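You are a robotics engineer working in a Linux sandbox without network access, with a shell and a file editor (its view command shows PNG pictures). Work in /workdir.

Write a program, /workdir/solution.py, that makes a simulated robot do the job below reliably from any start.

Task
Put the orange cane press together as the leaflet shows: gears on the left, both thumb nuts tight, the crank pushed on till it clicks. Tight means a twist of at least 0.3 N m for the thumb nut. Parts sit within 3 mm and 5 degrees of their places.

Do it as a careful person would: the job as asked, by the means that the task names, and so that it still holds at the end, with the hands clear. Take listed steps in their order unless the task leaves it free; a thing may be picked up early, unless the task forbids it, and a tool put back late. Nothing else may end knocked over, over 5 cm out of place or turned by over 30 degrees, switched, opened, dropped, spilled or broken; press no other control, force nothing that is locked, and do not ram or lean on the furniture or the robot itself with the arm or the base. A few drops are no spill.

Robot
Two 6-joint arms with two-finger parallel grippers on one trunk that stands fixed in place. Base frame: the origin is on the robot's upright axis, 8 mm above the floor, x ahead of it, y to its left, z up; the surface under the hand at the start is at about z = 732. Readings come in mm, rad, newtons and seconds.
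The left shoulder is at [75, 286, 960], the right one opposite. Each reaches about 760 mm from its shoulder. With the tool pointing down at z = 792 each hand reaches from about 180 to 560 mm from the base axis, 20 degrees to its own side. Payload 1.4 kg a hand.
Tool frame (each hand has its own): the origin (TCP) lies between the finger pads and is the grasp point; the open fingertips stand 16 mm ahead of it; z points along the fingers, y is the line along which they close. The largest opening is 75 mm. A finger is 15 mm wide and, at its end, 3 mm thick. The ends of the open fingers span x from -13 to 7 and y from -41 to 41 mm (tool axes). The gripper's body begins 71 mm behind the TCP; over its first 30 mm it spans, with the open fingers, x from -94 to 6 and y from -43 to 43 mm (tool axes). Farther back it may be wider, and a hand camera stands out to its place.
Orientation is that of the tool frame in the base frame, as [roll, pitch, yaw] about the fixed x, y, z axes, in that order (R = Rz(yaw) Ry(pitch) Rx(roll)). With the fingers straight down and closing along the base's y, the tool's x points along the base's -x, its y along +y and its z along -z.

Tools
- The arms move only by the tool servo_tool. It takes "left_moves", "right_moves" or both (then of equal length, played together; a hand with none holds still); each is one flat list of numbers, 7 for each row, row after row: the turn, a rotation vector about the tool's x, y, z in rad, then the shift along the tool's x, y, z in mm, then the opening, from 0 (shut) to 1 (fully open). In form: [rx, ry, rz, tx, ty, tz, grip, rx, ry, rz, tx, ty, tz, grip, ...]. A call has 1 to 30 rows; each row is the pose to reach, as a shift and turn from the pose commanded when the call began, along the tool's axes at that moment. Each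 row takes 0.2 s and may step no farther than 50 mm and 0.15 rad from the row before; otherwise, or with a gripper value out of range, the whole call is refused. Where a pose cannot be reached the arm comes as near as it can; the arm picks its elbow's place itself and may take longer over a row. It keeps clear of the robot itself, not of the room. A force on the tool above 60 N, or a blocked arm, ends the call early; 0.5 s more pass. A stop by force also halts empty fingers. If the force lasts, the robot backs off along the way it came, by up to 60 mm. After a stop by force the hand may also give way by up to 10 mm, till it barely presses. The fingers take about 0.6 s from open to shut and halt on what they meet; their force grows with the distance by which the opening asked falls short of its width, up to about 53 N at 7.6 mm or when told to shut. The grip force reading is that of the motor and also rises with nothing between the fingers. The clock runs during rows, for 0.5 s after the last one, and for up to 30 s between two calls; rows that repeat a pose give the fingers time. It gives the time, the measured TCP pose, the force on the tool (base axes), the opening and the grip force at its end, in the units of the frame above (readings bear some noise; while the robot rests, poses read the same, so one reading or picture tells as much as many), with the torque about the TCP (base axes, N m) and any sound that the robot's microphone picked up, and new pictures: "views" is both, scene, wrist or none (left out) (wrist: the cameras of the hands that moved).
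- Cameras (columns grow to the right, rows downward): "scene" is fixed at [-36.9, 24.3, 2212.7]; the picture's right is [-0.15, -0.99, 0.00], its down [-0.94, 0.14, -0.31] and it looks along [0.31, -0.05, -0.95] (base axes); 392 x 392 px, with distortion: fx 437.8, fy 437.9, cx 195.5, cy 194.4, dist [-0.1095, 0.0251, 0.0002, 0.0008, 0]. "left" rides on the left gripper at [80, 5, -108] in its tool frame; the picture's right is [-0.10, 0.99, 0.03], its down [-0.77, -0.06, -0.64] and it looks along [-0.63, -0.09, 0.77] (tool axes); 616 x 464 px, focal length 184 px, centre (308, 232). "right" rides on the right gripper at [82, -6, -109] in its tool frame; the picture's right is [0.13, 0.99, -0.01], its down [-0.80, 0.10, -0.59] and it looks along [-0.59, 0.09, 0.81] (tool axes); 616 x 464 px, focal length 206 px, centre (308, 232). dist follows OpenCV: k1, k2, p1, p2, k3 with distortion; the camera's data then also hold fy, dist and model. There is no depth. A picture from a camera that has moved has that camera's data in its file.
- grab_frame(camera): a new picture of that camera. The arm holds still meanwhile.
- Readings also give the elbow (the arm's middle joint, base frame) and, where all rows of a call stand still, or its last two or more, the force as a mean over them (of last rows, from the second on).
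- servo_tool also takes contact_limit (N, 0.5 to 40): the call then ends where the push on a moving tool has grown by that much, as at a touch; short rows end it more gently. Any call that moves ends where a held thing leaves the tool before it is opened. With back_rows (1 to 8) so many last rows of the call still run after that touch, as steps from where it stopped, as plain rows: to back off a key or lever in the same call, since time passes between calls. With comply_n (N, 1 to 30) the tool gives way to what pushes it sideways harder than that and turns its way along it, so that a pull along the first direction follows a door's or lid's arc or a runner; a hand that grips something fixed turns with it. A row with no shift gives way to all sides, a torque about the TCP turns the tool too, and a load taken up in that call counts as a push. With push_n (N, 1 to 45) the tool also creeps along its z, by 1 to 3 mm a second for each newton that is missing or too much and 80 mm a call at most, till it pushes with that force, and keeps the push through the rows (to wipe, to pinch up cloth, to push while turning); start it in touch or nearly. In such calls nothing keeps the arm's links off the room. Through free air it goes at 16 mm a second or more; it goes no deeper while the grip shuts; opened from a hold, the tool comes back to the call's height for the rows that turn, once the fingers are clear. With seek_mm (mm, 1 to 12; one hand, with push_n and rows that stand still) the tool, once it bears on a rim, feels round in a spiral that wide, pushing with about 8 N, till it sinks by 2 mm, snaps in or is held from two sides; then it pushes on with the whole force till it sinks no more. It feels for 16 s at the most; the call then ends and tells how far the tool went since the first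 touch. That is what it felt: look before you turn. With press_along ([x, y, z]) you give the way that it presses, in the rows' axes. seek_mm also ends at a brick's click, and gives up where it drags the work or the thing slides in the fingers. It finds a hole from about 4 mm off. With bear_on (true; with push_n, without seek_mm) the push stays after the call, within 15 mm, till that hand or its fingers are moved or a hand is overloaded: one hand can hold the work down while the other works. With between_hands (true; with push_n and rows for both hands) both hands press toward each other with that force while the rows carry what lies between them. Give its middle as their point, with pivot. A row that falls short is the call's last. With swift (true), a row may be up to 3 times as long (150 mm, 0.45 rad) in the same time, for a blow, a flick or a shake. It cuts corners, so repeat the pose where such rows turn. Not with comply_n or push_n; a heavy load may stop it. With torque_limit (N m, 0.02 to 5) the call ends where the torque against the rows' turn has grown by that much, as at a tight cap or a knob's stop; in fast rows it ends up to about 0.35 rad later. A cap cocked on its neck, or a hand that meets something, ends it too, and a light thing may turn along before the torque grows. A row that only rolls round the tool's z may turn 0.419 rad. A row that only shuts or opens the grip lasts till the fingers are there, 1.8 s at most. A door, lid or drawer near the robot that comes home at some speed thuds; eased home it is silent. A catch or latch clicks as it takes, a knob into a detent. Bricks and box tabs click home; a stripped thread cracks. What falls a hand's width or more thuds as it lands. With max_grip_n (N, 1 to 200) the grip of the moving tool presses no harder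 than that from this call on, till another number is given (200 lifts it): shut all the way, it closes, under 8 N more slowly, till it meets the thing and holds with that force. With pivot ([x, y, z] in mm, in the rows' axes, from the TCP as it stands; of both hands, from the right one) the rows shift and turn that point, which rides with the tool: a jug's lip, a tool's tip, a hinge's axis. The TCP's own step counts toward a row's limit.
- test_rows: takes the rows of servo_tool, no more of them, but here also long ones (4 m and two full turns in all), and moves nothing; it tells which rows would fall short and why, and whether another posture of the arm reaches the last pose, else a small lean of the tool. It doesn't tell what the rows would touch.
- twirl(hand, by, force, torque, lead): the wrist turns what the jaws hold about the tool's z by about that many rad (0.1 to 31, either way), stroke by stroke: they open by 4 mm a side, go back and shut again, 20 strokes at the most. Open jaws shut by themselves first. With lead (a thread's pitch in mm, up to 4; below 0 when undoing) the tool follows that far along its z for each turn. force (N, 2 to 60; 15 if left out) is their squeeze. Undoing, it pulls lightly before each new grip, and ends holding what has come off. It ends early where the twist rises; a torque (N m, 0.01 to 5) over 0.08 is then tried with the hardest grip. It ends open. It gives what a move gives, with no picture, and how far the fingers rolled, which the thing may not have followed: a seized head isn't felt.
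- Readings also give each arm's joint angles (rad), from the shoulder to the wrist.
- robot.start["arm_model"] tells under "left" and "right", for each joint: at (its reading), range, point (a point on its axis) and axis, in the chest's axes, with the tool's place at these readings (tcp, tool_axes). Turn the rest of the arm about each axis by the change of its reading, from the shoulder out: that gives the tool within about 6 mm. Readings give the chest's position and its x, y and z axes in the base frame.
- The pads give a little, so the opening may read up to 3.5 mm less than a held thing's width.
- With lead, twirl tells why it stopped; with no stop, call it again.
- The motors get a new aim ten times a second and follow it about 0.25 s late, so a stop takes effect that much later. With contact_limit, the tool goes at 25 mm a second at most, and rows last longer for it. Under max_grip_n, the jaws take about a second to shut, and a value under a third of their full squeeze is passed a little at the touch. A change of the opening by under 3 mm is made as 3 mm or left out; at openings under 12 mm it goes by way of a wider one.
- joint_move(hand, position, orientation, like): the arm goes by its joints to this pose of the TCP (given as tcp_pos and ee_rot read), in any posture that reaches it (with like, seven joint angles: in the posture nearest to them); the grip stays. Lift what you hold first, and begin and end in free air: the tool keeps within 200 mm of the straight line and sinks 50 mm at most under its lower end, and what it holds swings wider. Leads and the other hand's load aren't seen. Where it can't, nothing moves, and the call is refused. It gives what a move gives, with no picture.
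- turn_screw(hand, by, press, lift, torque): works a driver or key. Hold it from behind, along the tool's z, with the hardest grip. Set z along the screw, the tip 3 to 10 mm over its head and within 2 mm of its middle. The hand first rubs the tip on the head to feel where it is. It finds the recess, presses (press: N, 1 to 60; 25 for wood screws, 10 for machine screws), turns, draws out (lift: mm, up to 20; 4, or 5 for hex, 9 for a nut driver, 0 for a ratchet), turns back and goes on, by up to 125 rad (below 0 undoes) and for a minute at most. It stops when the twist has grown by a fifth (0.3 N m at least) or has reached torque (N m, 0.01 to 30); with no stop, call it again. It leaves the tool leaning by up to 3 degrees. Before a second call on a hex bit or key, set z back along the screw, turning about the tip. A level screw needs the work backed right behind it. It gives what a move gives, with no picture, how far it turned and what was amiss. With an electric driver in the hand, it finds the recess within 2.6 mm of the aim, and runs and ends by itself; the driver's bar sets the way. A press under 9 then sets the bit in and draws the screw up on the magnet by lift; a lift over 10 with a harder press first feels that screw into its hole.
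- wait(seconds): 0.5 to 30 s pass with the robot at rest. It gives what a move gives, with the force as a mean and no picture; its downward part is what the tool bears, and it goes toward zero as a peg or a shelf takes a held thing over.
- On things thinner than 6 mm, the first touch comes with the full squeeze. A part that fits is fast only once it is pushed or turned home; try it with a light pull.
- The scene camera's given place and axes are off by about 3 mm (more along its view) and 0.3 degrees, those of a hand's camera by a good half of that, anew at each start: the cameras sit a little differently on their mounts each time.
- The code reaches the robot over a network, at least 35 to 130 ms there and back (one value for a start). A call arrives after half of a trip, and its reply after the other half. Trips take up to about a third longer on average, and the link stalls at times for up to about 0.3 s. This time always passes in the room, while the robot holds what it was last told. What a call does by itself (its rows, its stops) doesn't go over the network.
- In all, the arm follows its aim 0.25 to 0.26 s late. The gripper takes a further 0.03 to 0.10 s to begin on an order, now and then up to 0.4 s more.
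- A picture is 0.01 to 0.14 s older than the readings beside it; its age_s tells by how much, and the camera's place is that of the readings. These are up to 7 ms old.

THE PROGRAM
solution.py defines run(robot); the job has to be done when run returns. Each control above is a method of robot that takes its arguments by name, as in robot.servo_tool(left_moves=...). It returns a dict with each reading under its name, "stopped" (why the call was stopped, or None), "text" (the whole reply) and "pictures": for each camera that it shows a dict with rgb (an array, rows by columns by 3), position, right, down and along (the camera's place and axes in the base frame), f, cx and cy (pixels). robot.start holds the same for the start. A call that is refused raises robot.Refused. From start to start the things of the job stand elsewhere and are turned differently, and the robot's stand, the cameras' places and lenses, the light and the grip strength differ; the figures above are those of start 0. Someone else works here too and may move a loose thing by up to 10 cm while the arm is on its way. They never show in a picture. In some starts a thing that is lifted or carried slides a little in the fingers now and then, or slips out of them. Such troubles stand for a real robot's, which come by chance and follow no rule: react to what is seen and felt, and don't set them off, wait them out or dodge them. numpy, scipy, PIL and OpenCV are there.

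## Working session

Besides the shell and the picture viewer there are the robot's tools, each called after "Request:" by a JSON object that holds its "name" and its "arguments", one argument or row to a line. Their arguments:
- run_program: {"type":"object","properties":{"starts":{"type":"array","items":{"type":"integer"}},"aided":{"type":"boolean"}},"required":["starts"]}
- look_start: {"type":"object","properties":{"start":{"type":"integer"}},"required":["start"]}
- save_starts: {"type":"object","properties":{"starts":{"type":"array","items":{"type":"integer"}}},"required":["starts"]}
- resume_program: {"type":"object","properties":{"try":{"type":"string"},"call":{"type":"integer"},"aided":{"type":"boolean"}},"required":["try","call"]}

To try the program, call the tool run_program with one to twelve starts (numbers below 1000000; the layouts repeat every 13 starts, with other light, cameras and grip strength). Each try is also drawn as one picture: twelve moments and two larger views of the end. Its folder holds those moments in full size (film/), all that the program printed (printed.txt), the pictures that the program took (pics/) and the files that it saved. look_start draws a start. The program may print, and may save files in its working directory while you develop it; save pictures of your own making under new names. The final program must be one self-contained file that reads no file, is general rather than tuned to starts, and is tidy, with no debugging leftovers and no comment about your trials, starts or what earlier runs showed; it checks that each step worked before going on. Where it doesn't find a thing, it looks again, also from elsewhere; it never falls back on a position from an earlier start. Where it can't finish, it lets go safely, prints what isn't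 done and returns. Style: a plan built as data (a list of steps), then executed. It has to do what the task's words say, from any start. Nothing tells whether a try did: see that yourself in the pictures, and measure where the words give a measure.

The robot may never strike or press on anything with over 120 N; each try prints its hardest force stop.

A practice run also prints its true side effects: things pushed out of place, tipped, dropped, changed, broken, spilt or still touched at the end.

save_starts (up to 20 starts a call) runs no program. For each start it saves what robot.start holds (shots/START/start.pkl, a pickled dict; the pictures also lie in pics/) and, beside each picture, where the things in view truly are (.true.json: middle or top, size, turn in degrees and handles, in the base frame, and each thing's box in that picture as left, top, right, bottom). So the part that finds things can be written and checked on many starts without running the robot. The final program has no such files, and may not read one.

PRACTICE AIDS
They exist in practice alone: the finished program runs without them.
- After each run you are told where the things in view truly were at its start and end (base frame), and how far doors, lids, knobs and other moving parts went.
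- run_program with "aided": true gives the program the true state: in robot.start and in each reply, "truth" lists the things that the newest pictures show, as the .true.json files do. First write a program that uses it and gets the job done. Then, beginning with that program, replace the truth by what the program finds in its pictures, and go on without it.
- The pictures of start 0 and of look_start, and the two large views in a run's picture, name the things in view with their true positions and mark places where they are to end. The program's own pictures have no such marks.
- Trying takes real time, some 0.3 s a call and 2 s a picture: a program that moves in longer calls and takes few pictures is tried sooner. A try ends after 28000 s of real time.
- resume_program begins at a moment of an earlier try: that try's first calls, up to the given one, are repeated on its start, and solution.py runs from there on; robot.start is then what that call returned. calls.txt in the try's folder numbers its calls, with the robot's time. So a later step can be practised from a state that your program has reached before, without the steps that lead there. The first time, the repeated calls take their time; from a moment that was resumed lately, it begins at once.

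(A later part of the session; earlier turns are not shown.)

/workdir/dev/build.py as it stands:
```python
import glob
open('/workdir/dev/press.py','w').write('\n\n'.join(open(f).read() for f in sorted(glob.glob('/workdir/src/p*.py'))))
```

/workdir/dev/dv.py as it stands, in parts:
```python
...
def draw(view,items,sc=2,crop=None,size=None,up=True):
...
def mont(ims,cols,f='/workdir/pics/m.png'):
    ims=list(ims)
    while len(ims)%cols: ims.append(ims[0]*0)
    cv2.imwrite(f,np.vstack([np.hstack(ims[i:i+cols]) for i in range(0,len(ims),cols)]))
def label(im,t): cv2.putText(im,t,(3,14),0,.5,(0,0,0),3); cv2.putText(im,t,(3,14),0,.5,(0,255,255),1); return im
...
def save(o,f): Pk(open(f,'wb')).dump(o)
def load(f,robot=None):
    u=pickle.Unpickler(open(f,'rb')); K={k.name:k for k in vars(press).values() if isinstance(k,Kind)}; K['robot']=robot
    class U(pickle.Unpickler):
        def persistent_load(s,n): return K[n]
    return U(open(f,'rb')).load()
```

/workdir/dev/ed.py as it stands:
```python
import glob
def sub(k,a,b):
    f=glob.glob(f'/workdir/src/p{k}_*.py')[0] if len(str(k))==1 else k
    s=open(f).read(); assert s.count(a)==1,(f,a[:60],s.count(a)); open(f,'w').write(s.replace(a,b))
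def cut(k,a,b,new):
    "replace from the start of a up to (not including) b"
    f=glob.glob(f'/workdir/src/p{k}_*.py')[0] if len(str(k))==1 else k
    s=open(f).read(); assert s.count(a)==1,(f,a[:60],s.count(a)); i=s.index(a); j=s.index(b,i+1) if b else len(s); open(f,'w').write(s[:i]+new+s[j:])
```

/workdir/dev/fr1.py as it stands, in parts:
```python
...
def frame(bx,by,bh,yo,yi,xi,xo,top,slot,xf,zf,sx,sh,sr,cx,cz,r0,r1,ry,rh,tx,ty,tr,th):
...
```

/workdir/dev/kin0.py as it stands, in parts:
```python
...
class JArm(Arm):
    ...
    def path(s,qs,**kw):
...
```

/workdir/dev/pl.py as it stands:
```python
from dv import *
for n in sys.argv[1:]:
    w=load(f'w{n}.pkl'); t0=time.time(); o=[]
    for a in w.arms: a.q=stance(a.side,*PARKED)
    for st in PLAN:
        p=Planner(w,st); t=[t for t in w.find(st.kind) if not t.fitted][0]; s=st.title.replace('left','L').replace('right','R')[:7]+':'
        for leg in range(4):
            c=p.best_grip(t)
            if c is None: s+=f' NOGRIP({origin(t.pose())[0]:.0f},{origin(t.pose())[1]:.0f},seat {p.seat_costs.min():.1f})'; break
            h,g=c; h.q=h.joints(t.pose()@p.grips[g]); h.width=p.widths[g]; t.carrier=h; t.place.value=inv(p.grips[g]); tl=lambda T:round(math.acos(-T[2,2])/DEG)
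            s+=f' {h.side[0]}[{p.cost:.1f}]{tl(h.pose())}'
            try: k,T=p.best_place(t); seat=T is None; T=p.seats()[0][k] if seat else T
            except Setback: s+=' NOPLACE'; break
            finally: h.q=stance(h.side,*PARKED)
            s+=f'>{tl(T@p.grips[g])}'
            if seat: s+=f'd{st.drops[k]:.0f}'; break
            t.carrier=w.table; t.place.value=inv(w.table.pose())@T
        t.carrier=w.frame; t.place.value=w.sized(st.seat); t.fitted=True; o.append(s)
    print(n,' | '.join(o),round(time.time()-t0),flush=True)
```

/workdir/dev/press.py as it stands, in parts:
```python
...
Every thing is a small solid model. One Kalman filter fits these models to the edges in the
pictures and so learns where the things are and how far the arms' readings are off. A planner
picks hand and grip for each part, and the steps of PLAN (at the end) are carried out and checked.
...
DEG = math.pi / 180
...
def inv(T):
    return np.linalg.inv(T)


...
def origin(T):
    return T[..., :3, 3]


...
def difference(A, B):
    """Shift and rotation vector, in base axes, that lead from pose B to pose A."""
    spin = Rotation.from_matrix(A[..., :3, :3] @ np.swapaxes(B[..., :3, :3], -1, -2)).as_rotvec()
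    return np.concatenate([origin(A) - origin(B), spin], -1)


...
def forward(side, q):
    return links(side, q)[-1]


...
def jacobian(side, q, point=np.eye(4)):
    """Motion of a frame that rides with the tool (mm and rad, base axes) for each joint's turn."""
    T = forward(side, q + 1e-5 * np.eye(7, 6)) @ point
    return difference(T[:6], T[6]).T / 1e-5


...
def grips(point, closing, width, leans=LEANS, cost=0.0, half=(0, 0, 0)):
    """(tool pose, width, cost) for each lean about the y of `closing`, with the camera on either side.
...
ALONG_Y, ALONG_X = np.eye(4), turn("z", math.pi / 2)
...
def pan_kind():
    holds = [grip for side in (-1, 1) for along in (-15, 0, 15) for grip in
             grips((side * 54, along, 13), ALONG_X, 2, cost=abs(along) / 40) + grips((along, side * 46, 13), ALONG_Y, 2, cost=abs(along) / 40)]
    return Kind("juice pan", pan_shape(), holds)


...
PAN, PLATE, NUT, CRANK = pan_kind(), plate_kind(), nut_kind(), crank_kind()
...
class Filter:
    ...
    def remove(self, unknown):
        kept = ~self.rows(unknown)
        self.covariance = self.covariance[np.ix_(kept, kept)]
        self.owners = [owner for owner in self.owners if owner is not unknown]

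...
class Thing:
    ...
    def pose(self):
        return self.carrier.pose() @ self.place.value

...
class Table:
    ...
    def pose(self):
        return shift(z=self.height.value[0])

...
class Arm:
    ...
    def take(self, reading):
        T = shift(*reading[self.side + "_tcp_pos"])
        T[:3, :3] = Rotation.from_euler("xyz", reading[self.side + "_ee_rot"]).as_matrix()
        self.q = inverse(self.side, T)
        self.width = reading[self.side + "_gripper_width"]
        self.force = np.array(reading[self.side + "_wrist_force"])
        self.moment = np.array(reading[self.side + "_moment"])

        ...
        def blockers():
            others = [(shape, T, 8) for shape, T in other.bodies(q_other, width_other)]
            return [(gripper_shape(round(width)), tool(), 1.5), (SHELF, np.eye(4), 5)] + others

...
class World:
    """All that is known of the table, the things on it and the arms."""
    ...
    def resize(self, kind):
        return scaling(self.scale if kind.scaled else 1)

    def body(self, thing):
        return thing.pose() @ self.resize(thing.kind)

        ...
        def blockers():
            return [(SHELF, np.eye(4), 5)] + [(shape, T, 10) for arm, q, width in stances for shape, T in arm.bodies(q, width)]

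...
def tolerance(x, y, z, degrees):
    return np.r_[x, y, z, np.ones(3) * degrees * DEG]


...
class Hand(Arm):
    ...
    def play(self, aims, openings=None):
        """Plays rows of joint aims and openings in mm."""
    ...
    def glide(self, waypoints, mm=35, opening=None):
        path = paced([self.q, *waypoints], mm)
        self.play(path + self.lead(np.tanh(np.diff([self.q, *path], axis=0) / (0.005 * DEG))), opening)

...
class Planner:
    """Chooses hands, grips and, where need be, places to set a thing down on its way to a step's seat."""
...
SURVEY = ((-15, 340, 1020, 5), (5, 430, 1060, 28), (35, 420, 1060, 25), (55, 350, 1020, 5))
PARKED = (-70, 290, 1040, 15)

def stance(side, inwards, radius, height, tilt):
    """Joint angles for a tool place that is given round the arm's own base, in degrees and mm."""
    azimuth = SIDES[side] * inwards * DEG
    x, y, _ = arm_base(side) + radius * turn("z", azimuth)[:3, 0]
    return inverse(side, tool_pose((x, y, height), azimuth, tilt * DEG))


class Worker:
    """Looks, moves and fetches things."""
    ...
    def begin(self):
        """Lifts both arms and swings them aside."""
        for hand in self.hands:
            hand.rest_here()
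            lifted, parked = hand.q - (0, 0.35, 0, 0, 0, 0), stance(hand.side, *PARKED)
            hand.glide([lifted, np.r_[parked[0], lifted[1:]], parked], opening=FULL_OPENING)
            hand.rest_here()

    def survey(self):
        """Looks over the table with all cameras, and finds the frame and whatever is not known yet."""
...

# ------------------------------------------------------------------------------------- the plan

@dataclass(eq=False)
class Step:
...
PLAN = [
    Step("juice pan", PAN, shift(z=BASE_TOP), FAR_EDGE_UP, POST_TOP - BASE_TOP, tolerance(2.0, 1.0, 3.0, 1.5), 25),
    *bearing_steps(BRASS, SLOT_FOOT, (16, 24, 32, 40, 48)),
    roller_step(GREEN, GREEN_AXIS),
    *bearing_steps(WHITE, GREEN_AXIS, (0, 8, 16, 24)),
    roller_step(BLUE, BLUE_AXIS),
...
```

```bash
cd /workdir/dev && python3 - <<'E'
from ed import *
sub(4,'along, 13), ALONG_X','along, 16.5), ALONG_X'); sub(4,'side * 46, 13)','side * 46, 16.5)')
sub(9,'tolerance(2.0, 1.0, 3.0, 1.5), 25)','tolerance(2.0, 1.0, 3.0, 1.5), 25, (2,))')
sub(9,'''

# ------------------------------------------------------------------------------------- the plan''','''
    def carry_out(self, step):
        planner = Planner(self.world, step)
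        for _ in range(MOST_MOVES):
            try:
                if self.advance(step, planner):
                    return True
            except Setback as setback:
                print(f"{step.title}: {setback}")
                self.recover()
        return False

    def recover(self):
        for thing in list(self.world.things):
            if thing.carrier in self.hands and thing.carrier.width < 0.3 and thing.kind is not PAN:
                self.world.things.remove(thing)
                self.belief.remove(thing.place)


# ------------------------------------------------------------------------------------- the plan''')
sub(9,'PARKED = (-70','MOST_MOVES = 10\nPARKED = (-70')
E
cat > harness.py <<'E'
from dv import *
import traceback,json
class Proxy:
    def __init__(s,r): s.r=r; s.start=r.start; s.Refused=r.Refused; s.n=0; s.L=[]; s.truth=None; s.clock=0
    def __getattr__(s,name):
        def f(**k):
            s.n+=1; o=getattr(s.r,name)(**k); s.L.append((s.n,name,k,{a:b for a,b in o.items() if a!='pictures'}))
            if o.get('truth') and o.get('pictures'): s.truth=o['truth']
            s.clock=o.get('clock',s.clock)
            for l in o['text'].split('\n'):
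                if any(x in l.lower() for x in('sound','heard','click','thud','crack')): print(f'   [{s.n}] !!',l[:200])
            return o
        return f
def install(P,cfg):
    def trace(cls,name,fmt):
        f=getattr(cls,name)
        def g(*a,**k):
            n=P.n; r=f(*a,**k); t=fmt(r,*a,**k)
            if t: print(f'  [{n}-{P.n}] {name}',t)
            return r
        setattr(cls,name,g)
    def fs(r,h,goal,within,point=np.eye(4),axes=np.eye(4),*a,**k): return f'{r:.1f} '+str((np.kron(np.eye(2),axes[:3,:3].T)@difference(h.pose()@point,goal)*np.repeat([1,1/DEG],3)).round(1))+f' F{h.force.round()}'
    trace(Hand,'settle',fs)
    trace(Hand,'grip',lambda r,h,o,*a,**k:f'{o:.0f} -> {h.width}')
    trace(Hand,'play',lambda r,h,*a,**k:P.A.append((P.n,h.side,h.aim,h.q,h.force,h.moment,h.width,h.drag.copy())))
    trace(Planner,'best_grip',lambda r,p,t,*a:r and f'{r[0].side} cost {p.cost:.1f} at {origin(t.pose()).round()} tilt {math.acos(-(t.pose()@p.grips[r[1]])[2,2])/DEG:.0f}')
    ob=World.observe; P.A=[]; os.makedirs('ov',exist_ok=True)
    def observe(w,v,t,*a,**k):
        b=inv(w.frame.pose())@t.pose(); r=ob(w,v,t,*a,**k); who=sys._getframe(1).f_code.co_name
        if t is w.frame: v.fr=r
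        if who not in('look','survey') and not who.startswith('<'):
            d=difference(inv(w.frame.pose())@t.pose(),b)*np.repeat([1,1/DEG],3); R=lambda x:'-' if x is None else '%.2f'%x
            print(f'  [{P.n}] {who} {R(r)} frame {R(getattr(v,"fr",None))} moved {d.round(1)}')
            cv2.imwrite(f'ov/{P.n}.jpg',label(draw(v,[(x.kind.shape,w.body(x),w.blockers(v,x)) for x in [t]+[x for x in w.things if x is w.frame or x.carrier is w.frame and x is not t]],3,crop=60,size=(520,520)),f'{P.n} {who} {R(r)}'))
        return r
    World.observe=observe
def run(robot):
    sys.stdout=open('log.txt','w',buffering=1); cfg={}; exec(open('/workdir/dev/cfg.py').read(),globals(),cfg); P=Proxy(robot); install(P,cfg); t0=time.process_time()
    adv=Worker.advance
    def advance(w,step,planner):
        save((w,PLAN.index(step),P.n),f's{P.n}.pkl'); print(f'[{P.n}] {step.title} t={P.clock:.0f} cpu={time.process_time()-t0:.0f}'); return adv(w,step,planner)
    Worker.advance=advance
    try:
        if cfg.get('RESUME'): w,first,P.n=load('/workdir/runs/'+cfg['RESUME'],P)
        else: w,first=Worker(P),0; w.begin(); w.survey(); print('scale',w.world.scale,origin(w.world.frame.pose()),[(t.kind.name[:5],round(getattr(t,'rating',0),2)) for t in w.world.things])
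        if 'pre' in cfg: cfg['pre'](w,P)
        for i in cfg.get('STEPS',range(99)):
            if first<=i<len(PLAN) and not w.carry_out(PLAN[i]): print('GAVE UP'); break
        save((w,i+1 if 'i' in dir() else first,P.n),f's{P.n}.pkl'); print('END',P.n,P.clock,time.process_time()-t0)
        if 'post' in cfg: cfg['post'](w,P)
    except Exception: traceback.print_exc(file=sys.stdout)
    pickle.dump((P.L,P.A),open('L.pkl','wb'))
E
echo "STEPS=range(4)" > cfg.py
cat > ../solution.py <<'E'
import sys; sys.path.insert(0,'/workdir/dev')
from harness import run
E
cat > ov.py <<'E'
from dv import *
d=glob.glob(f'/workdir/runs/{sys.argv[1]}*')[0]; ns=sys.argv[2:] or sorted((os.path.basename(f)[:-4] for f in glob.glob(d+'/ov/*')),key=int)
c=min(len(ns),3) if len(ns)<=6 else 4 if len(ns)<=12 else 6; s=min(520,1500//c)
mont([cv2.resize(cv2.imread(f'{d}/ov/{n}.jpg'),(s,s),interpolation=cv2.INTER_AREA) for n in ns],c)
E
python3 build.py; python3 pl.py 0 | cut -c1-100
```

```text
0 juice p: r[4.8]0>25d2 | L brass: r[5.0]25>25d48 | R brass: r[7.0]50>50d16 | green g: r[3.1]30>33d0
```

Request:
{"name": "run_program", "arguments": {
  "starts": [130],
  "aided": true
}}

```text
start 130: the program ran to its end; ended at 316 s after 181 calls; force stops 0; side effects: cp roller low is still touched; picture: runs/015_start130/film.png
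truly, at the start (base frame, mm): juice pan middle [321.0, -429.0, 743.0], turned 139.0 degrees; brass bearing middle [380.0, 180.0, 742.0], turned 132.0 degrees; brass bearing middle [427.0, 296.0, 742.0], turned -20.0 degrees; white bearing middle [366.0, 324.0, 754.0], turned -145.0 degrees; white bearing middle [362.0, -39.0, 754.0], turned 85.0 degrees; black bearing middle [561.0, 227.0, 748.0], turned 172.0 degrees; black bearing middle [480.0, -15.0, 748.0], turned 160.0 degrees; green gear roller middle [488.0, -415.0, 764.0], turned -178.0 degrees; blue gear roller middle [561.0, -434.0, 764.0], turned 180.0 degrees; top plate middle [637.0, -23.0, 746.0], turned 148.0 degrees; thumb nut middle [347.0, -131.0, 740.0], turned -89.0 degrees; thumb nut middle [291.0, -102.0, 740.0], turned 36.0 degrees; press crank middle [333.0, 48.0, 743.0], turned 126.0 degrees
truly, at the end (base frame, mm): juice pan middle [457.0, -154.0, 755.0], turned -92.0 degrees; brass bearing middle [458.0, -98.0, 787.0], turned 88.0 degrees; brass bearing middle [454.0, -210.0, 787.0], turned -92.0 degrees; white bearing middle [366.0, 324.0, 754.0], turned -145.0 degrees; white bearing middle [362.0, -39.0, 754.0], turned 85.0 degrees; black bearing middle [561.0, 227.0, 748.0], turned 172.0 degrees; black bearing middle [480.0, -15.0, 748.0], turned 160.0 degrees; green gear roller middle [281.0, -395.0, 783.0], turned 75.0 degrees; blue gear roller middle [773.0, -264.0, 754.0], turned -25.0 degrees; top plate middle [637.0, -23.0, 746.0], turned 148.0 degrees; thumb nut middle [347.0, -131.0, 740.0], turned -89.0 degrees; thumb nut middle [291.0, -102.0, 740.0], turned 36.0 degrees; press crank middle [333.0, 48.0, 743.0], turned 126.0 degrees; roller rest middle [370.0, -279.0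, 749.0], turned -96.0 degrees
```

```bash
cd /workdir && cat runs/015_start130/log.txt | cut -c1-200; cd dev; python3 ov.py 015
```

```text
scale 0.9674601978577174 [ 455.43 -164.04  725.56] [('frame', np.float64(0.75)), ('leafl', np.float64(0.76)), ('thumb', np.float64(1.23)), ('thumb', np.float64(1.16)), ('top p', np.float64(0.95)), ('g
[29] juice pan t=54 cpu=15
  [29-29] best_grip right cost 4.7 at [ 304. -434.  725.] tilt 0
  [31] confirm 0.56 frame 1.22 moved [ 8.1 -4.9 -0.4 -0.1 -0.3  0.5]
  [32-33] settle 0.7 [ 0.6 -0.5  0.9  0.4  0.2  0. ] F[ 1. -0. -0.]
  [33-34] grip 0 -> 2.3
[35] juice pan t=82 cpu=18
  [36] look_at_load 0.57 frame 1.27 moved [-0.3 -3.6 -3.  -0.5 -2.4  0.5]
  [38] look_at_load 0.56 frame 0.84 moved [-0.7 -0.2  0.3 -1.8  0.7 -0.5]
  [40] look_at_load 0.57 frame 0.88 moved [-0.6 -0.2  0.4 -0.1  0.5  0.1]
  [40-43] settle 0.5 [-0.5 -0.3  0.3  0.1  0.7 -0. ] F[ 0. -0. -0.]
  [44] look_at_load 0.57 frame 0.95 moved [-0.4 -0.2  0.3 -0.1  0.1 -0.1]
  [44-44] settle 0.8 [-0.4 -0.8  0.5 -0.1  0.7 -0.1] F[ 0. -0. -0.]
  [46-50] settle 10.7 [12.5  0.9 16.1  1.1 -3.7 -0.4] F[-1. -0.  6.]
juice pan: the juice pan did not go in
[51] juice pan t=114 cpu=20
  [52] look_at_load 0.13 frame 0.84 moved [0. 0. 0. 0. 0. 0.]
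  [52] look_at_load 0.53 frame 0.84 moved [  1.9  -2.3  -2.4 -17.9  -1.1  -7.1]
  [54] look_at_load 0.49 frame 0.76 moved [ 0.5  2.  -0.4  1.  -0.2  0.2]
  [56] look_at_load 0.47 frame 0.75 moved [ 0.1  0.4 -0.1  0.2 -0.   0. ]
  [56-64] settle 1.4 [ 0.2  0.4 -4.3  0.2  0.3  0.3] F[ 0. -0. -2.]
  [65] look_at_load 0.46 frame 0.79 moved [ 0.1  0.  -0.1 -0.1  0.  -0.1]
  [65-67] settle 1.0 [ 1.5 -1.   1.5  0.   0.1  0.1] F[ 0. -0. -1.]
  [68] look_at_load 0.45 frame 0.81 moved [ 0. -0. -0.  0. -0. -0.]
  [68-68] settle 0.9 [ 1.8 -0.9  1.7 -0.   0.1  0. ] F[ 0. -0. -1.]
  [71-75] settle 3.7 [ 2.9  5.5  5.6  1.9 -2.2  0.3] F[1. 1. 3.]
  [75-76] grip 14 -> 14.4
[77] juice pan t=154 cpu=23
  [79] check_seat 0.47 frame 0.76 moved [-0.2  0.3 -0.2  0.6  1.1  0.8]
  seat 0.4677423043506045 [-0.25  0.29 -0.24]
[79] left brass bearing t=156 cpu=24
  [79-79] best_grip right cost 4.5 at [383. 173. 726.] tilt 25
  [81] confirm 0.81 frame - moved [-0.8 -0.1  0.   0.   0.  -0.1]
  [82-90] settle 2.0 [-2.6 -0.9 -0.7 -0.6 -1.4  0.1] F[-2. -3.  1.]
  [90-91] grip 0 -> 24.2
[92] left brass bearing t=177 cpu=25
  [93] look_at_load 0.80 frame - moved [-3.   0.4  1.  -0.   0.6  0.1]
  [95] look_at_load 1.04 frame 0.67 moved [-0.   0.1  0.1  0.  -0.1  0. ]
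  [97] look_at_load 0.94 frame 0.78 moved [-0.3 -0.   0.2 -0.1  0.6 -0. ]
  [97-104] settle 0.8 [ 0.5  0.1 -1.6 -0.2  0.7  0.1] F[ 1.  1. -1.]
  [105] look_at_load 0.92 frame 0.76 moved [-0.1 -0.   0.1 -0.1  0.1 -0. ]
  [105-105] settle 0.7 [ 0.7 -0.1 -1.4 -0.3  0.8  0.1] F[ 1.  1. -1.]
  [107-111] settle 2.2 [-0.4 -0.5  3.3  0.2  0.3  0.1] F[-0. -0.  6.]
  [111-112] grip 36 -> 35.9
[113] left brass bearing t=206 cpu=27
  [115] check_seat 0.70 frame - moved [-0.4  0.9 -0.2 -0.1 -0.1  0.7]
  seat 0.698911954989966 [-0.39  0.87 -0.2 ]
[115] right brass bearing t=208 cpu=28
  [115-115] best_grip right cost 6.4 at [432. 289. 727.] tilt 50
  [117] confirm 0.88 frame - moved [-1.  -0.3  0.2  0.1  0.  -0.4]
  [118-126] settle 1.9 [-2.4  0.3 -0.7 -0.2 -1.7  0.1] F[-2. -4.  4.]
  [126-127] grip 0 -> 23.8
[128] right brass bearing t=232 cpu=29
  [129] look_at_load 1.01 frame - moved [-1.8 -2.2  3.5  0.8 -1.2 -0.1]
  [131] look_at_load 0.91 frame 0.88 moved [ 1.2  0.1 -0.9  0.2  1.  -0.2]
  [133] look_at_load 0.81 frame 1.00 moved [ 0.3  0.1 -0.2  0.2 -0.1 -0. ]
  [133-141] settle 1.4 [-0.1  0.4 -0.  -1.7  0.5 -0.2] F[-0. -1.  0.]
  [142] look_at_load 0.97 frame 1.01 moved [ 0.6  0.1 -0.   0.2  0.1 -0.1]
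  [142-144] settle 1.0 [ 0.4  0.4  0.2 -0.8  0.6 -0.7] F[-0. -0.  1.]
  [146-149] settle 0.2 [-0.4  0.2 -0.3 -0.3 -0.6 -0.1] F[-0. -1. -0.]
  [149-150] grip 36 -> 35.9
[151] right brass bearing t=270 cpu=31
  [153] check_seat 0.69 frame 0.87 moved [ 1.1 -0.   0.1 -0.3  1.8  2.4]
  seat 0.6893912086208983 [ 1.12 -0.02  0.1 ]
[153] green gear roller t=273 cpu=32
  [153-153] best_grip right cost 2.6 at [ 479. -435.  759.] tilt 30
  [155] confirm 0.49 frame 0.75 moved [0. 0. 0. 0. 0. 0.]
  [155] confirm 0.49 frame 0.75 moved [ 2.  -0.1 -0.   0.1 -0.   3.3]
  [156-164] settle 0.7 [ 0.2 -1.   0.1  0.2  0.4 -0.1] F[ 0. -1.  0.]
  [164-165] grip 0 -> 42.1
[166] green gear roller t=296 cpu=35
  [167] look_at_load 0.33 frame 0.54 moved [-0.8  0.1  0.3  0.4  0.1 -0. ]
   [168] !! heard: thud, thud
  [169] look_at_load 0.35 frame 0.35 moved [ 0.4  1.4 -1.8  1.1 -0.1  0.1]
  [171] look_at_load 0.05 frame 0.05 moved [0. 0. 0. 0. 0. 0.]
  [171] look_at_load 0.04 frame 0.05 moved [0. 0. 0. 0. 0. 0.]
green gear roller: the green gear roller is not seen in the fingers
[171] green gear roller t=305 cpu=37
  [172] look_at_load 0.14 frame 0.52 moved [0. 0. 0. 0. 0. 0.]
  [172] look_at_load -0.26 frame 0.52 moved [0. 0. 0. 0. 0. 0.]
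green gear roller: the green gear roller is not seen in the fingers
[172] green gear roller t=305 cpu=37
  [173] look_at_load -0.31 frame 0.64 moved [0. 0. 0. 0. 0. 0.]
  [173] look_at_load -0.30 frame 0.64 moved [0. 0. 0. 0. 0. 0.]
green gear roller: the green gear roller is not seen in the fingers
[173] green gear roller t=305 cpu=38
  [174] look_at_load -0.08 frame 0.65 moved [0. 0. 0. 0. 0. 0.]
  [174] look_at_load -0.41 frame 0.65 moved [0. 0. 0. 0. 0. 0.]
green gear roller: the green gear roller is not seen in the fingers
[174] green gear roller t=305 cpu=38
  [175] look_at_load 0.19 frame 0.64 moved [0. 0. 0. 0. 0. 0.]
  [175] look_at_load -0.43 frame 0.64 moved [0. 0. 0. 0. 0. 0.]
green gear roller: the green gear roller is not seen in the fingers
[175] green gear roller t=305 cpu=38
  [176] look_at_load 0.04 frame 0.64 moved [0. 0. 0. 0. 0. 0.]
  [176] look_at_load 0.26 frame 0.64 moved [0. 0. 0. 0. 0. 0.]
green gear roller: the green gear roller is not seen in the fingers
[176] green gear roller t=305 cpu=39
  [177] look_at_load -0.01 frame 0.64 moved [0. 0. 0. 0. 0. 0.]
  [177] look_at_load 0.39 frame 0.64 moved [-1.6 41.3  0.4 -5.  -0.1 -8.1]
  [179] look_at_load 0.18 frame 0.14 moved [0. 0. 0. 0. 0. 0.]
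  [179] look_at_load 0.09 frame 0.14 moved [0. 0. 0. 0. 0. 0.]
green gear roller: the green gear roller is not seen in the fingers
[179] green gear roller t=315 cpu=40
  [180] look_at_load 0.11 frame 0.14 moved [0. 0. 0. 0. 0. 0.]
  [180] look_at_load -0.11 frame 0.14 moved [0. 0. 0. 0. 0. 0.]
green gear roller: the green gear roller is not seen in the fingers
[180] green gear roller t=315 cpu=41
  [181] look_at_load -0.13 frame 0.18 moved [0. 0. 0. 0. 0. 0.]
  [181] look_at_load -0.02 frame 0.18 moved [0. 0. 0. 0. 0. 0.]
green gear roller: the green gear roller is not seen in the fingers
GAVE UP
END 181 314.8 40.95063632
```

View /workdir/pics/m.png

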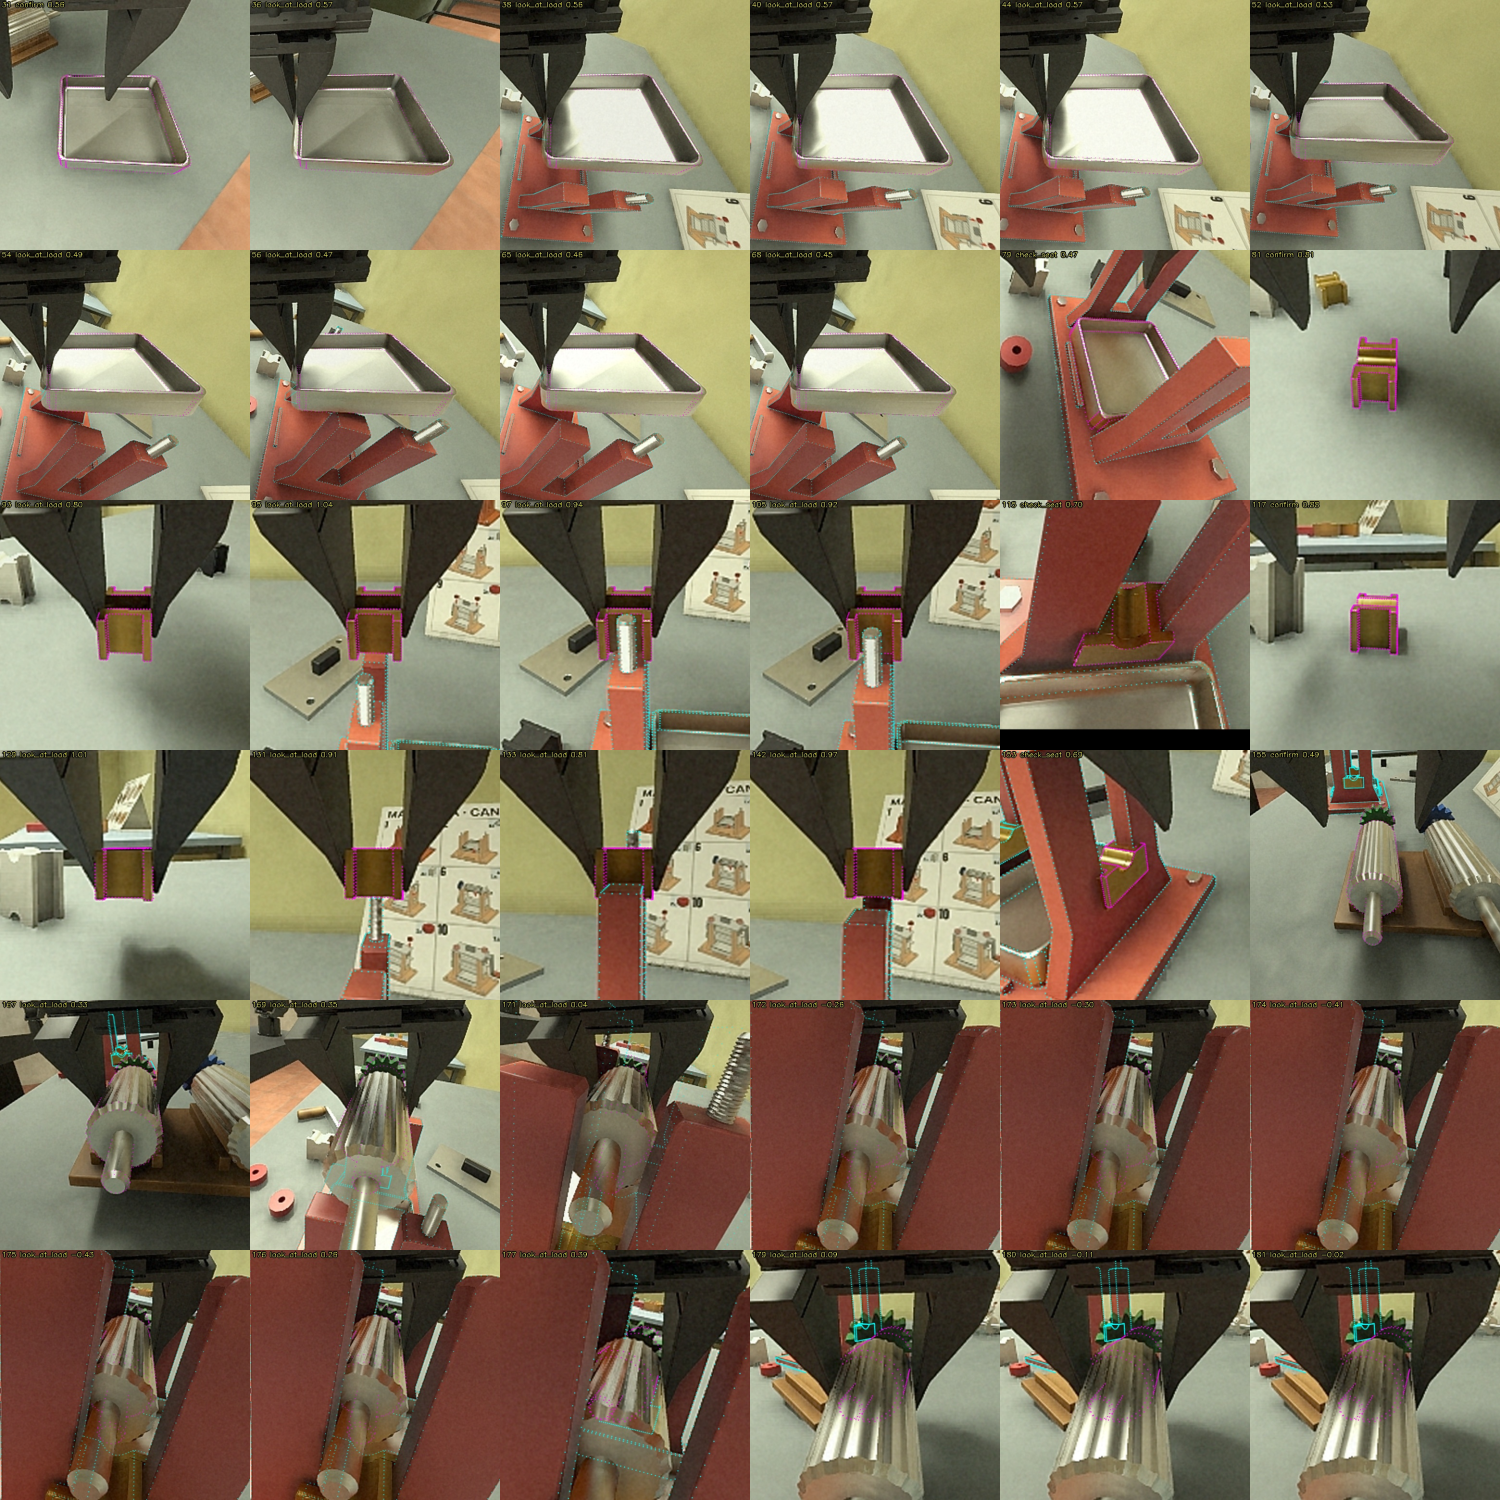

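```bash
cd /workdir/dev && cat > lag.py <<'E'
from dv import *
d=glob.glob(f'/workdir/runs/{sys.argv[1]}*')[0]; L,A=pickle.load(open(d+'/L.pkl','rb'))
R=[range(int(a.split('-')[0]),int(a.split('-')[-1])+1) for a in sys.argv[2:]]
np.set_printoptions(precision=1)
for n,s,aim,q,F,M,wd,drag in A:
    if any(n in r for r in R): print(n,'lag',(aim-q)/DEG,'tcp',origin(forward(s,q)),'F',F,'tau',jacobian(s,q).T@np.r_[F/1000,M])
E
python3 lag.py 015 35-50 82-86 106-111 156-158 165-171
```

```text
35 lag [-0.3 -2.  -0.5  0.7 -0.5 -0.4] tcp [ 357.1 -394.1  810.6] F [ 0.5  0.1 -2.6] tau [ 0.1  0.6  0.2 -0.2 -0.   0. ]
37 lag [-0.   0.5  0.4 -1.3  1.5 -0.6] tcp [ 382.3 -147.8  909.4] F [-0.8  0.1 -0.5] tau [ 0.1  0.3  0.4  0.2 -0.2  0.1]
39 lag [-0.1  0.2  0.3 -1.3  1.1 -0.5] tcp [ 383.1 -150.   893.8] F [ 0.1 -0.1  0.3] tau [-0.  -0.  -0.   0.1 -0.  -0. ]
41 lag [ 0.1 -0.5 -0.3 -0.2  0.6 -0. ] tcp [ 387.  -151.3  896.3] F [-0.7 -0.5 -1.8] tau [-0.1  0.7  0.8  0.3 -0.1  0.1]
42 lag [-0.1 -0.7 -0.  -0.7  0.5 -0.3] tcp [ 386.7 -150.5  896.8] F [-0.3  0.5 -1.7] tau [ 0.2  0.6  0.5  0.1 -0.2  0.1]
43 lag [ 0.1 -0.2 -0.1 -0.5  0.5 -0.2] tcp [ 388.9 -150.7  900.8] F [ 0.4 -0.5 -0.2] tau [-0.2  0.1  0.1  0.   0.   0. ]
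45 lag [ 0.   1.2  0.8 -2.7 -0.3 -0.2] tcp [ 387.  -154.5  883. ] F [-2.1  1.   2.9] tau [ 0.5 -0.7 -0.3  0.2  0.2  0. ]
46 lag [ 0.2  2.4  0.6  0.4 -1.9 -0.3] tcp [ 401.2 -147.9  776.1] F [-2.9 -1.5  8. ] tau [ 0.  -2.3 -0.6 -0.1  0.4 -0. ]
47 lag [ 0.1  0.8  0.4  0.9 -1.6 -0. ] tcp [ 401.7 -148.   777. ] F [-2.4 -0.2  5.7] tau [ 0.4 -1.8 -0.6 -0.2  0.1  0.1]
48 lag [ 0.1  0.8  0.6  1.2 -1.7 -0.1] tcp [ 401.8 -148.2  776.7] F [-1.5 -1.   6.5] tau [-0.  -2.1 -0.9 -0.3  0.3 -0. ]
49 lag [ 0.2  0.9  0.6  1.7 -1.8  0.1] tcp [ 402.4 -148.6  776.5] F [-1.8 -0.7  6.2] tau [ 0.  -2.  -0.8 -0.3  0.2  0.1]
50 lag [ 0.2  1.   0.7  2.2 -1.7  0.2] tcp [ 403.4 -148.4  776.3] F [-1.4 -0.2  6.5] tau [ 0.2 -2.3 -1.2 -0.5  0.1  0. ]
82 lag [-0.2  1.6 -0.9 -1.6 -0.1 -0.2] tcp [371.4 187.2 758.2] F [-2.7 -4.2  1.2] tau [ 0.   0.4  1.2  1.1 -0.  -0.1]
83 lag [-0.   0.5 -0.3  1.   0.4  0. ] tcp [370.8 188.8 758.6] F [-1.7 -3.   1.6] tau [-0.1 -0.2  0.5  0.6 -0.  -0. ]
84 lag [-0.   0.2  0.4  0.1  0.  -0.2] tcp [370.8 188.7 758.5] F [-2.  -2.6  1.8] tau [ 0.1 -0.3  0.4  0.6 -0.1  0. ]
85 lag [ 0.   0.4  0.1  0.7  0.2 -0.2] tcp [370.3 189.1 758.5] F [-1.5 -1.5  1.3] tau [ 0.3 -0.3  0.2  0.4 -0.1 -0. ]
86 lag [-0.   0.3  0.3  0.5  0.1 -0.1] tcp [369.8 189.3 759. ] F [ 0.2 -1.7  1.1] tau [-0.6 -0.4  0.   0.2  0.2 -0.1]
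106 lag [ 0.1  0.7  1.  -0.7  0.7  0. ] tcp [453.  -92.7 875.5] F [-0.2  0.1  1. ] tau [ 0.1 -0.4 -0.2 -0.  -0.1  0. ]
107 lag [-0.2  1.9  1.8 -2.2 -0.   0. ] tcp [454.3 -94.2 846.8] F [-1.9 -0.1  9.8] tau [ 0.4 -3.9 -2.3 -0.2 -0.1  0. ]
108 lag [-0.   0.3  0.4  0.  -0.5  0. ] tcp [454.3 -94.  848.1] F [-0.3 -1.   5.7] tau [-0.3 -2.2 -1.4 -0.2  0.1 -0. ]
109 lag [ 0.   0.5  0.2  0.1 -0.   0.2] tcp [453.6 -92.7 847.9] F [ 0.6 -0.5  6.2] tau [-0.3 -2.5 -1.8 -0.4  0.1  0. ]
110 lag [-0.1  0.5  0.3 -0.  -0.2  0.3] tcp [453.9 -93.1 847.7] F [ 0.  -0.5  6.4] tau [-0.1 -2.6 -1.7 -0.3  0.  -0.1]
111 lag [-0.   0.7  0.2 -0.1 -0.3  0.3] tcp [454.2 -93.8 847.5] F [-0.3 -0.1  6. ] tau [ 0.1 -2.4 -1.6 -0.3  0.  -0. ]
156 lag [ 0.3  1.   0.9 -0.6 -0.9  0.7] tcp [ 485.7 -419.4  764.2] F [-0.3  0.3  1.2] tau [ 0.1 -0.4 -0.1  0.1 -0.   0. ]
157 lag [ 0.5 -0.2  0.2  0.7  0.2 -0.4] tcp [ 486.6 -424.6  765.7] F [ 0.1 -0.5 -0.8] tau [-0.3  0.3  0.1 -0.1  0.1  0. ]
158 lag [-0.2  0.2  0.1 -0.4  0.2  0. ] tcp [ 486.1 -416.9  769.8] F [ 0.4 -0.3 -1. ] tau [-0.1  0.4  0.1 -0.1  0.1 -0. ]
165 lag [ 0.2 -0.2  0.1  0.2 -0.2 -0. ] tcp [ 487.8 -421.8  767.5] F [ 0.4 -0.9  0.5] tau [-0.3 -0.3 -0.3 -0.1  0.1  0. ]
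166 lag [-0.3 -5.2 -2.5  1.5 -2.  -1.5] tcp [ 468.1 -436.2  793.1] F [  0.5   0.  -10.9] tau [ 0.1  4.7  2.3 -0.2  0.5  0.1]
168 lag [ 0.1 -0.4 -0.1 -1.5 -0.1  0.2] tcp [ 442.5 -150.2  925.3] F [-0.3  0.3 -3.8] tau [ 0.2  1.4  1.2  0.3 -0.1  0.1]
170 lag [-0.4  0.7  1.3  0.2  3.9 -0.7] tcp [ 447.8 -133.5  832.4] F [ 3.9  5.1 -5.3] tau [ 0.9  1.2 -0.6 -0.9 -0.1  0.2]
```

```bash
cd /workdir/dev && cat > ../solution.py <<'E'
import sys; sys.path.insert(0,'/workdir/dev')
from dv import *
def run(robot):
    sys.stdout=open('log.txt','w',buffering=1); w=Worker(robot); w.begin(); h=w.hands[1]; sg=np.array([1,1,-1,1,1,1])
    def wait():
        h.take(robot.wait(seconds=1)); return (h.aim-h.q)/DEG
    for P in ((0,450,980,25),(-40,260,960,5)):
        q=stance('right',*P); h.glide([q]); wait()
        for amp,n in ((3,1),(3,4),(3,12)):
            for s in (1,-1,1):
                a=h.aim; b=q+s*sg*amp*DEG; h.play(a+(b-a)*((1-np.cos(np.linspace(0,math.pi,n+1)[1:]))/2)[:,None]); l=(h.aim-h.q)/DEG
                if amp*DEG*1.5<abs(b-a)[0]: print(n,s,l*sg,wait()*sg)
E
```

```text
(no output)
```

Request:
{"name": "run_program", "arguments": {
  "starts": [130,131,135],
  "aided": true
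}}

```text
start 130: the program ran to its end; ended at 80 s after 42 calls; force stops 0; side effects: none; picture: runs/016_start130/film.png
truly, at the start (base frame, mm): juice pan middle [321.0, -429.0, 743.0], turned 139.0 degrees; brass bearing middle [380.0, 180.0, 742.0], turned 132.0 degrees; brass bearing middle [427.0, 296.0, 742.0], turned -20.0 degrees; white bearing middle [366.0, 324.0, 754.0], turned -145.0 degrees; white bearing middle [362.0, -39.0, 754.0], turned 85.0 degrees; black bearing middle [561.0, 227.0, 748.0], turned 172.0 degrees; black bearing middle [480.0, -15.0, 748.0], turned 160.0 degrees; green gear roller middle [488.0, -415.0, 764.0], turned -178.0 degrees; blue gear roller middle [561.0, -434.0, 764.0], turned 180.0 degrees; top plate middle [637.0, -23.0, 746.0], turned 148.0 degrees; thumb nut middle [347.0, -131.0, 740.0], turned -89.0 degrees; thumb nut middle [291.0, -102.0, 740.0], turned 36.0 degrees; press crank middle [333.0, 48.0, 743.0], turned 126.0 degrees
truly, at the end (base frame, mm): juice pan middle [321.0, -429.0, 743.0], turned 139.0 degrees; brass bearing middle [380.0, 180.0, 742.0], turned 132.0 degrees; brass bearing middle [427.0, 296.0, 742.0], turned -20.0 degrees; white bearing middle [366.0, 324.0, 754.0], turned -145.0 degrees; white bearing middle [362.0, -39.0, 754.0], turned 85.0 degrees; black bearing middle [561.0, 227.0, 748.0], turned 172.0 degrees; black bearing middle [480.0, -15.0, 748.0], turned 160.0 degrees; green gear roller middle [488.0, -415.0, 764.0], turned -178.0 degrees; blue gear roller middle [561.0, -434.0, 764.0], turned 180.0 degrees; top plate middle [637.0, -23.0, 746.0], turned 148.0 degrees; thumb nut middle [347.0, -131.0, 740.0], turned -89.0 degrees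; thumb nut middle [291.0, -102.0, 740.0], turned 36.0 degrees; press crank middle [333.0, 48.0, 743.0], turned 126.0 degrees; roller rest middle [525.0, -424.0, 741.0], turned -95.0 degrees

start 131: the program ran to its end; ended at 76 s after 40 calls; force stops 0; side effects: none; picture: runs/016_start131/film.png
truly, at the start (base frame, mm): juice pan middle [687.0, -39.0, 761.0], turned 59.0 degrees; brass bearing middle [438.0, -263.0, 760.0], turned 131.0 degrees; brass bearing middle [354.0, -107.0, 760.0], turned 117.0 degrees; white bearing middle [315.0, -192.0, 772.0], turned -103.0 degrees; white bearing middle [444.0, 3.0, 772.0], turned 156.0 degrees; black bearing middle [418.0, 110.0, 766.0], turned 58.0 degrees; black bearing middle [520.0, 134.0, 766.0], turned 23.0 degrees; green gear roller middle [510.0, -335.0, 783.0], turned -98.0 degrees; blue gear roller middle [585.0, -341.0, 783.0], turned -116.0 degrees; top plate middle [377.0, -363.0, 764.0], turned -143.0 degrees; thumb nut middle [426.0, 183.0, 758.0], turned 3.0 degrees; thumb nut middle [585.0, 121.0, 758.0], turned 59.0 degrees; press crank middle [326.0, 65.0, 761.0], turned 160.0 degrees; roller rest middle [547.0, -338.0, 759.0], turned -84.0 degrees; press leaflet middle [838.0, -381.0, 882.0], turned -70.0 degrees
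truly, at the end (base frame, mm): juice pan middle [687.0, -39.0, 761.0], turned 59.0 degrees; brass bearing middle [438.0, -263.0, 760.0], turned 131.0 degrees; brass bearing middle [354.0, -107.0, 760.0], turned 117.0 degrees; white bearing middle [315.0, -192.0, 772.0], turned -103.0 degrees; white bearing middle [444.0, 3.0, 772.0], turned 156.0 degrees; black bearing middle [418.0, 110.0, 766.0], turned 58.0 degrees; black bearing middle [520.0, 134.0, 766.0], turned 23.0 degrees; green gear roller middle [510.0, -335.0, 783.0], turned -98.0 degrees; blue gear roller middle [585.0, -341.0, 783.0], turned -116.0 degrees; top plate middle [377.0, -363.0, 764.0], turned -143.0 degrees; thumb nut middle [426.0, 183.0, 758.0], turned 3.0 degrees; thumb nut middle [585.0, 121.0, 758.0], turned 59.0 degrees; press crank middle [326.0, 65.0, 761.0], turned 160.0 degrees; roller rest middle [547.0, -338.0, 759.0], turned -84.0 degrees

start 135: the program ran to its end; ended at 76 s after 40 calls; force stops 0; side effects: none; picture: runs/016_start135/film.png
truly, at the start (base frame, mm): juice pan middle [380.0, 173.0, 756.0], turned 179.0 degrees; brass bearing middle [378.0, 307.0, 755.0], turned -67.0 degrees; brass bearing middle [283.0, 176.0, 755.0], turned 161.0 degrees; white bearing middle [367.0, 365.0, 768.0], turned 174.0 degrees; white bearing middle [711.0, 255.0, 768.0], turned -74.0 degrees; black bearing middle [478.0, 282.0, 761.0], turned 88.0 degrees; black bearing middle [297.0, 262.0, 761.0], turned 5.0 degrees; green gear roller middle [558.0, -261.0, 779.0], turned -43.0 degrees; blue gear roller middle [619.0, -219.0, 779.0], turned -48.0 degrees; top plate middle [636.0, 133.0, 759.0], turned 65.0 degrees; thumb nut middle [353.0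, 18.0, 753.0], turned 94.0 degrees; thumb nut middle [315.0, -142.0, 753.0], turned -105.0 degrees; press crank middle [370.0, -266.0, 756.0], turned 170.0 degrees; roller rest middle [588.0, -240.0, 753.0], turned -44.0 degrees; press leaflet middle [831.0, -233.0, 876.0], turned -79.0 degrees
truly, at the end (base frame, mm): juice pan middle [380.0, 173.0, 756.0], turned 179.0 degrees; brass bearing middle [378.0, 307.0, 755.0], turned -67.0 degrees; brass bearing middle [283.0, 176.0, 755.0], turned 161.0 degrees; white bearing middle [367.0, 365.0, 768.0], turned 174.0 degrees; white bearing middle [711.0, 255.0, 768.0], turned -74.0 degrees; black bearing middle [478.0, 282.0, 761.0], turned 88.0 degrees; black bearing middle [297.0, 262.0, 761.0], turned 5.0 degrees; green gear roller middle [558.0, -261.0, 779.0], turned -43.0 degrees; blue gear roller middle [619.0, -219.0, 779.0], turned -48.0 degrees; top plate middle [636.0, 133.0, 759.0], turned 65.0 degrees; thumb nut middle [353.0, 18.0, 753.0], turned 94.0 degrees; thumb nut middle [315.0, -142.0, 753.0], turned -105.0 degrees; press crank middle [370.0, -266.0, 756.0], turned 170.0 degrees; roller rest middle [588.0, -240.0, 753.0], turned -44.0 degrees
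```

```bash
cd /workdir && for d in runs/016*; do echo $d; cat $d/log.txt; done; cd dev; python3 - <<'E'
from dv import *
ims=[cv2.imread(f'../runs/015_start130/pics/{n}_right.png')[::-1,::-1] for n in (155,179)]
mont([cv2.resize(ims[0][190:400,220:430],(600,600),interpolation=cv2.INTER_CUBIC),cv2.resize(ims[1][190:400,120:330],(600,600),interpolation=cv2.INTER_CUBIC)],2)
E
```

```text
runs/016_start130
1 -1 [ 0.16 -1.43 -1.01 -2.   -1.54 -1.22] [ 0.33 -0.96 -0.93 -0.84 -0.42 -0.27]
1 1 [-0.21  0.95  0.77  1.68  1.49  1.35] [-0.29  0.61  0.4   0.22  0.46  0.41]
4 -1 [-0.37 -1.21 -0.82 -0.91 -0.9  -0.84] [-0.37 -1.21 -0.73 -0.79 -0.48 -0.57]
4 1 [0.19 0.96 0.82 0.71 0.74 0.71] [0.2  0.94 0.66 0.43 0.37 0.5 ]
12 -1 [-0.49 -1.7  -1.01 -0.86 -0.68 -0.72] [-0.51 -1.67 -1.   -0.81 -0.7  -0.76]
12 1 [0.33 1.47 1.57 0.94 0.59 0.62] [0.35 1.47 1.54 0.91 0.55 0.52]
1 -1 [-0.36 -0.54 -0.41 -1.43 -1.69 -1.37] [-0.15 -0.32 -0.16 -0.2  -0.72 -0.37]
1 1 [0.43 0.93 1.55 1.91 1.45 1.61] [0.32 0.92 1.55 0.71 0.59 0.75]
4 -1 [-0.08 -1.01 -0.82 -0.8  -0.75 -0.41] [-0.1  -0.86 -0.66 -0.52 -0.54 -0.15]
4 1 [0.26 1.07 1.2  0.62 0.81 0.86] [0.23 0.8  0.93 0.14 0.53 0.55]
12 -1 [-0.22 -0.7  -0.57 -0.52 -0.68 -0.43] [-0.23 -0.69 -0.56 -0.46 -0.68 -0.45]
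12 1 [0.32 0.69 0.9  0.4  0.69 0.58] [0.32 0.64 0.87 0.25 0.7  0.64]
runs/016_start131
1 -1 [-0.16 -1.87 -1.2  -1.91 -1.93 -1.55] [ 0.11 -1.57 -1.15 -1.08 -0.54 -0.55]
1 1 [-0.09  1.15  1.63  1.83  1.44  1.19] [-0.16  1.08  1.11  0.93  0.66  0.8 ]
4 -1 [-0.27 -1.36 -0.95 -1.06 -0.83 -0.8 ] [-0.28 -1.37 -0.79 -0.8  -0.56 -0.49]
4 1 [0.46 1.04 1.29 1.11 1.08 0.85] [0.44 1.04 1.26 0.84 0.8  0.55]
12 -1 [-0.43 -1.47 -0.79 -0.79 -0.82 -0.88] [-0.39 -1.51 -0.83 -0.81 -0.66 -0.8 ]
12 1 [0.31 1.61 1.58 1.1  0.5  0.72] [0.32 1.42 1.42 0.84 0.57 0.72]
1 -1 [-0.4  -1.1  -1.2  -1.94 -1.79 -1.69] [-0.2  -0.92 -1.13 -0.91 -0.66 -0.65]
1 1 [0.17 0.82 1.12 1.75 1.49 1.35] [0.13 0.67 0.88 0.39 0.52 0.5 ]
4 -1 [-0.44 -0.85 -0.68 -0.96 -1.06 -0.94] [-0.33 -0.8  -0.56 -0.63 -0.72 -0.66]
4 1 [0.5  1.22 1.42 0.93 0.92 0.88] [0.33 1.03 1.16 0.6  0.51 0.53]
12 -1 [-0.36 -1.13 -0.95 -0.92 -0.68 -0.69] [-0.37 -1.15 -0.97 -0.92 -0.68 -0.7 ]
12 1 [0.54 1.   1.25 0.68 0.7  0.92] [0.51 1.03 1.28 0.68 0.64 0.83]
runs/016_start135
1 -1 [-0.12 -1.41 -0.87 -1.98 -1.99 -1.67] [ 0.05 -1.05 -0.81 -1.12 -0.87 -0.77]
1 1 [-0.17  1.24  1.51  1.26  1.33  0.9 ] [-0.19  1.    0.82  0.31  0.63  0.41]
4 -1 [-0.31 -1.09 -0.74 -0.89 -1.04 -0.89] [-0.31 -1.07 -0.64 -0.71 -0.7  -0.68]
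4 1 [0.25 1.3  1.26 0.82 1.07 0.81] [0.24 1.03 0.72 0.3  0.73 0.54]
12 -1 [-0.47 -1.62 -0.88 -0.91 -0.91 -0.7 ] [-0.44 -1.65 -0.92 -0.93 -0.76 -0.63]
12 1 [0.46 1.35 1.29 0.96 0.85 0.58] [0.34 1.27 1.24 0.82 0.74 0.58]
1 -1 [-0.2  -0.85 -0.78 -1.55 -1.81 -1.38] [-0.16 -0.44 -0.39 -0.41 -0.88 -0.67]
1 1 [0.23 0.7  1.18 1.82 1.61 1.41] [0.18 0.73 1.12 0.58 0.58 0.56]
4 -1 [-0.61 -1.04 -0.72 -0.53 -1.13 -0.71] [-0.4  -1.1  -0.78 -0.6  -0.78 -0.61]
4 1 [0.34 0.68 0.88 0.29 0.82 0.71] [0.25 0.78 0.97 0.38 0.69 0.57]
12 -1 [-0.63 -0.98 -0.73 -0.6  -1.02 -0.73] [-0.64 -0.94 -0.69 -0.55 -1.02 -0.74]
12 1 [0.52 0.9  1.02 0.56 0.93 0.89] [0.5  0.7  0.83 0.22 0.93 0.71][ WARN:0@0.230] global loadsave.cpp:275 findDecoder imread_('../runs/015_start130/pics/155_right.png'): can't open/read file: check file path/integrity
Traceback (most recent call last):
  File "<stdin>", line 2, in <module>
TypeError: 'NoneType' object is not subscriptable
```

```bash
cd /workdir/dev; ls ../runs/015_start130/pics | grep -E '^1(5|7).*png' | tr '\n' ' '; python3 - <<'E'
from dv import *
ims=[cv2.imread(f'../runs/015_start130/pics/{n}_right.png')[::-1,::-1] for n in (156,180)]
mont([cv2.resize(ims[0][190:400,220:430],(600,600),interpolation=cv2.INTER_CUBIC),cv2.resize(ims[1][170:380,120:330],(600,600),interpolation=cv2.INTER_CUBIC)],2)
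E
```

```text
153_right.png 156_right.png 158_right.png 
```

```bash
cd /workdir/dev; python3 ov.py 015 155 179; sed -n '153,156p' ../runs/015_start130/calls.txt; wc -l ../runs/015_start130/calls.txt; tail -2 ../runs/015_start130/calls.txt
```

```text
153 272.7 s grab_frame
154 279.6 s servo_tool
155 279.6 s grab_frame
156 282.5 s servo_tool
181 ../runs/015_start130/calls.txt
180 315.2 s grab_frame
181 315.5 s grab_frame
```

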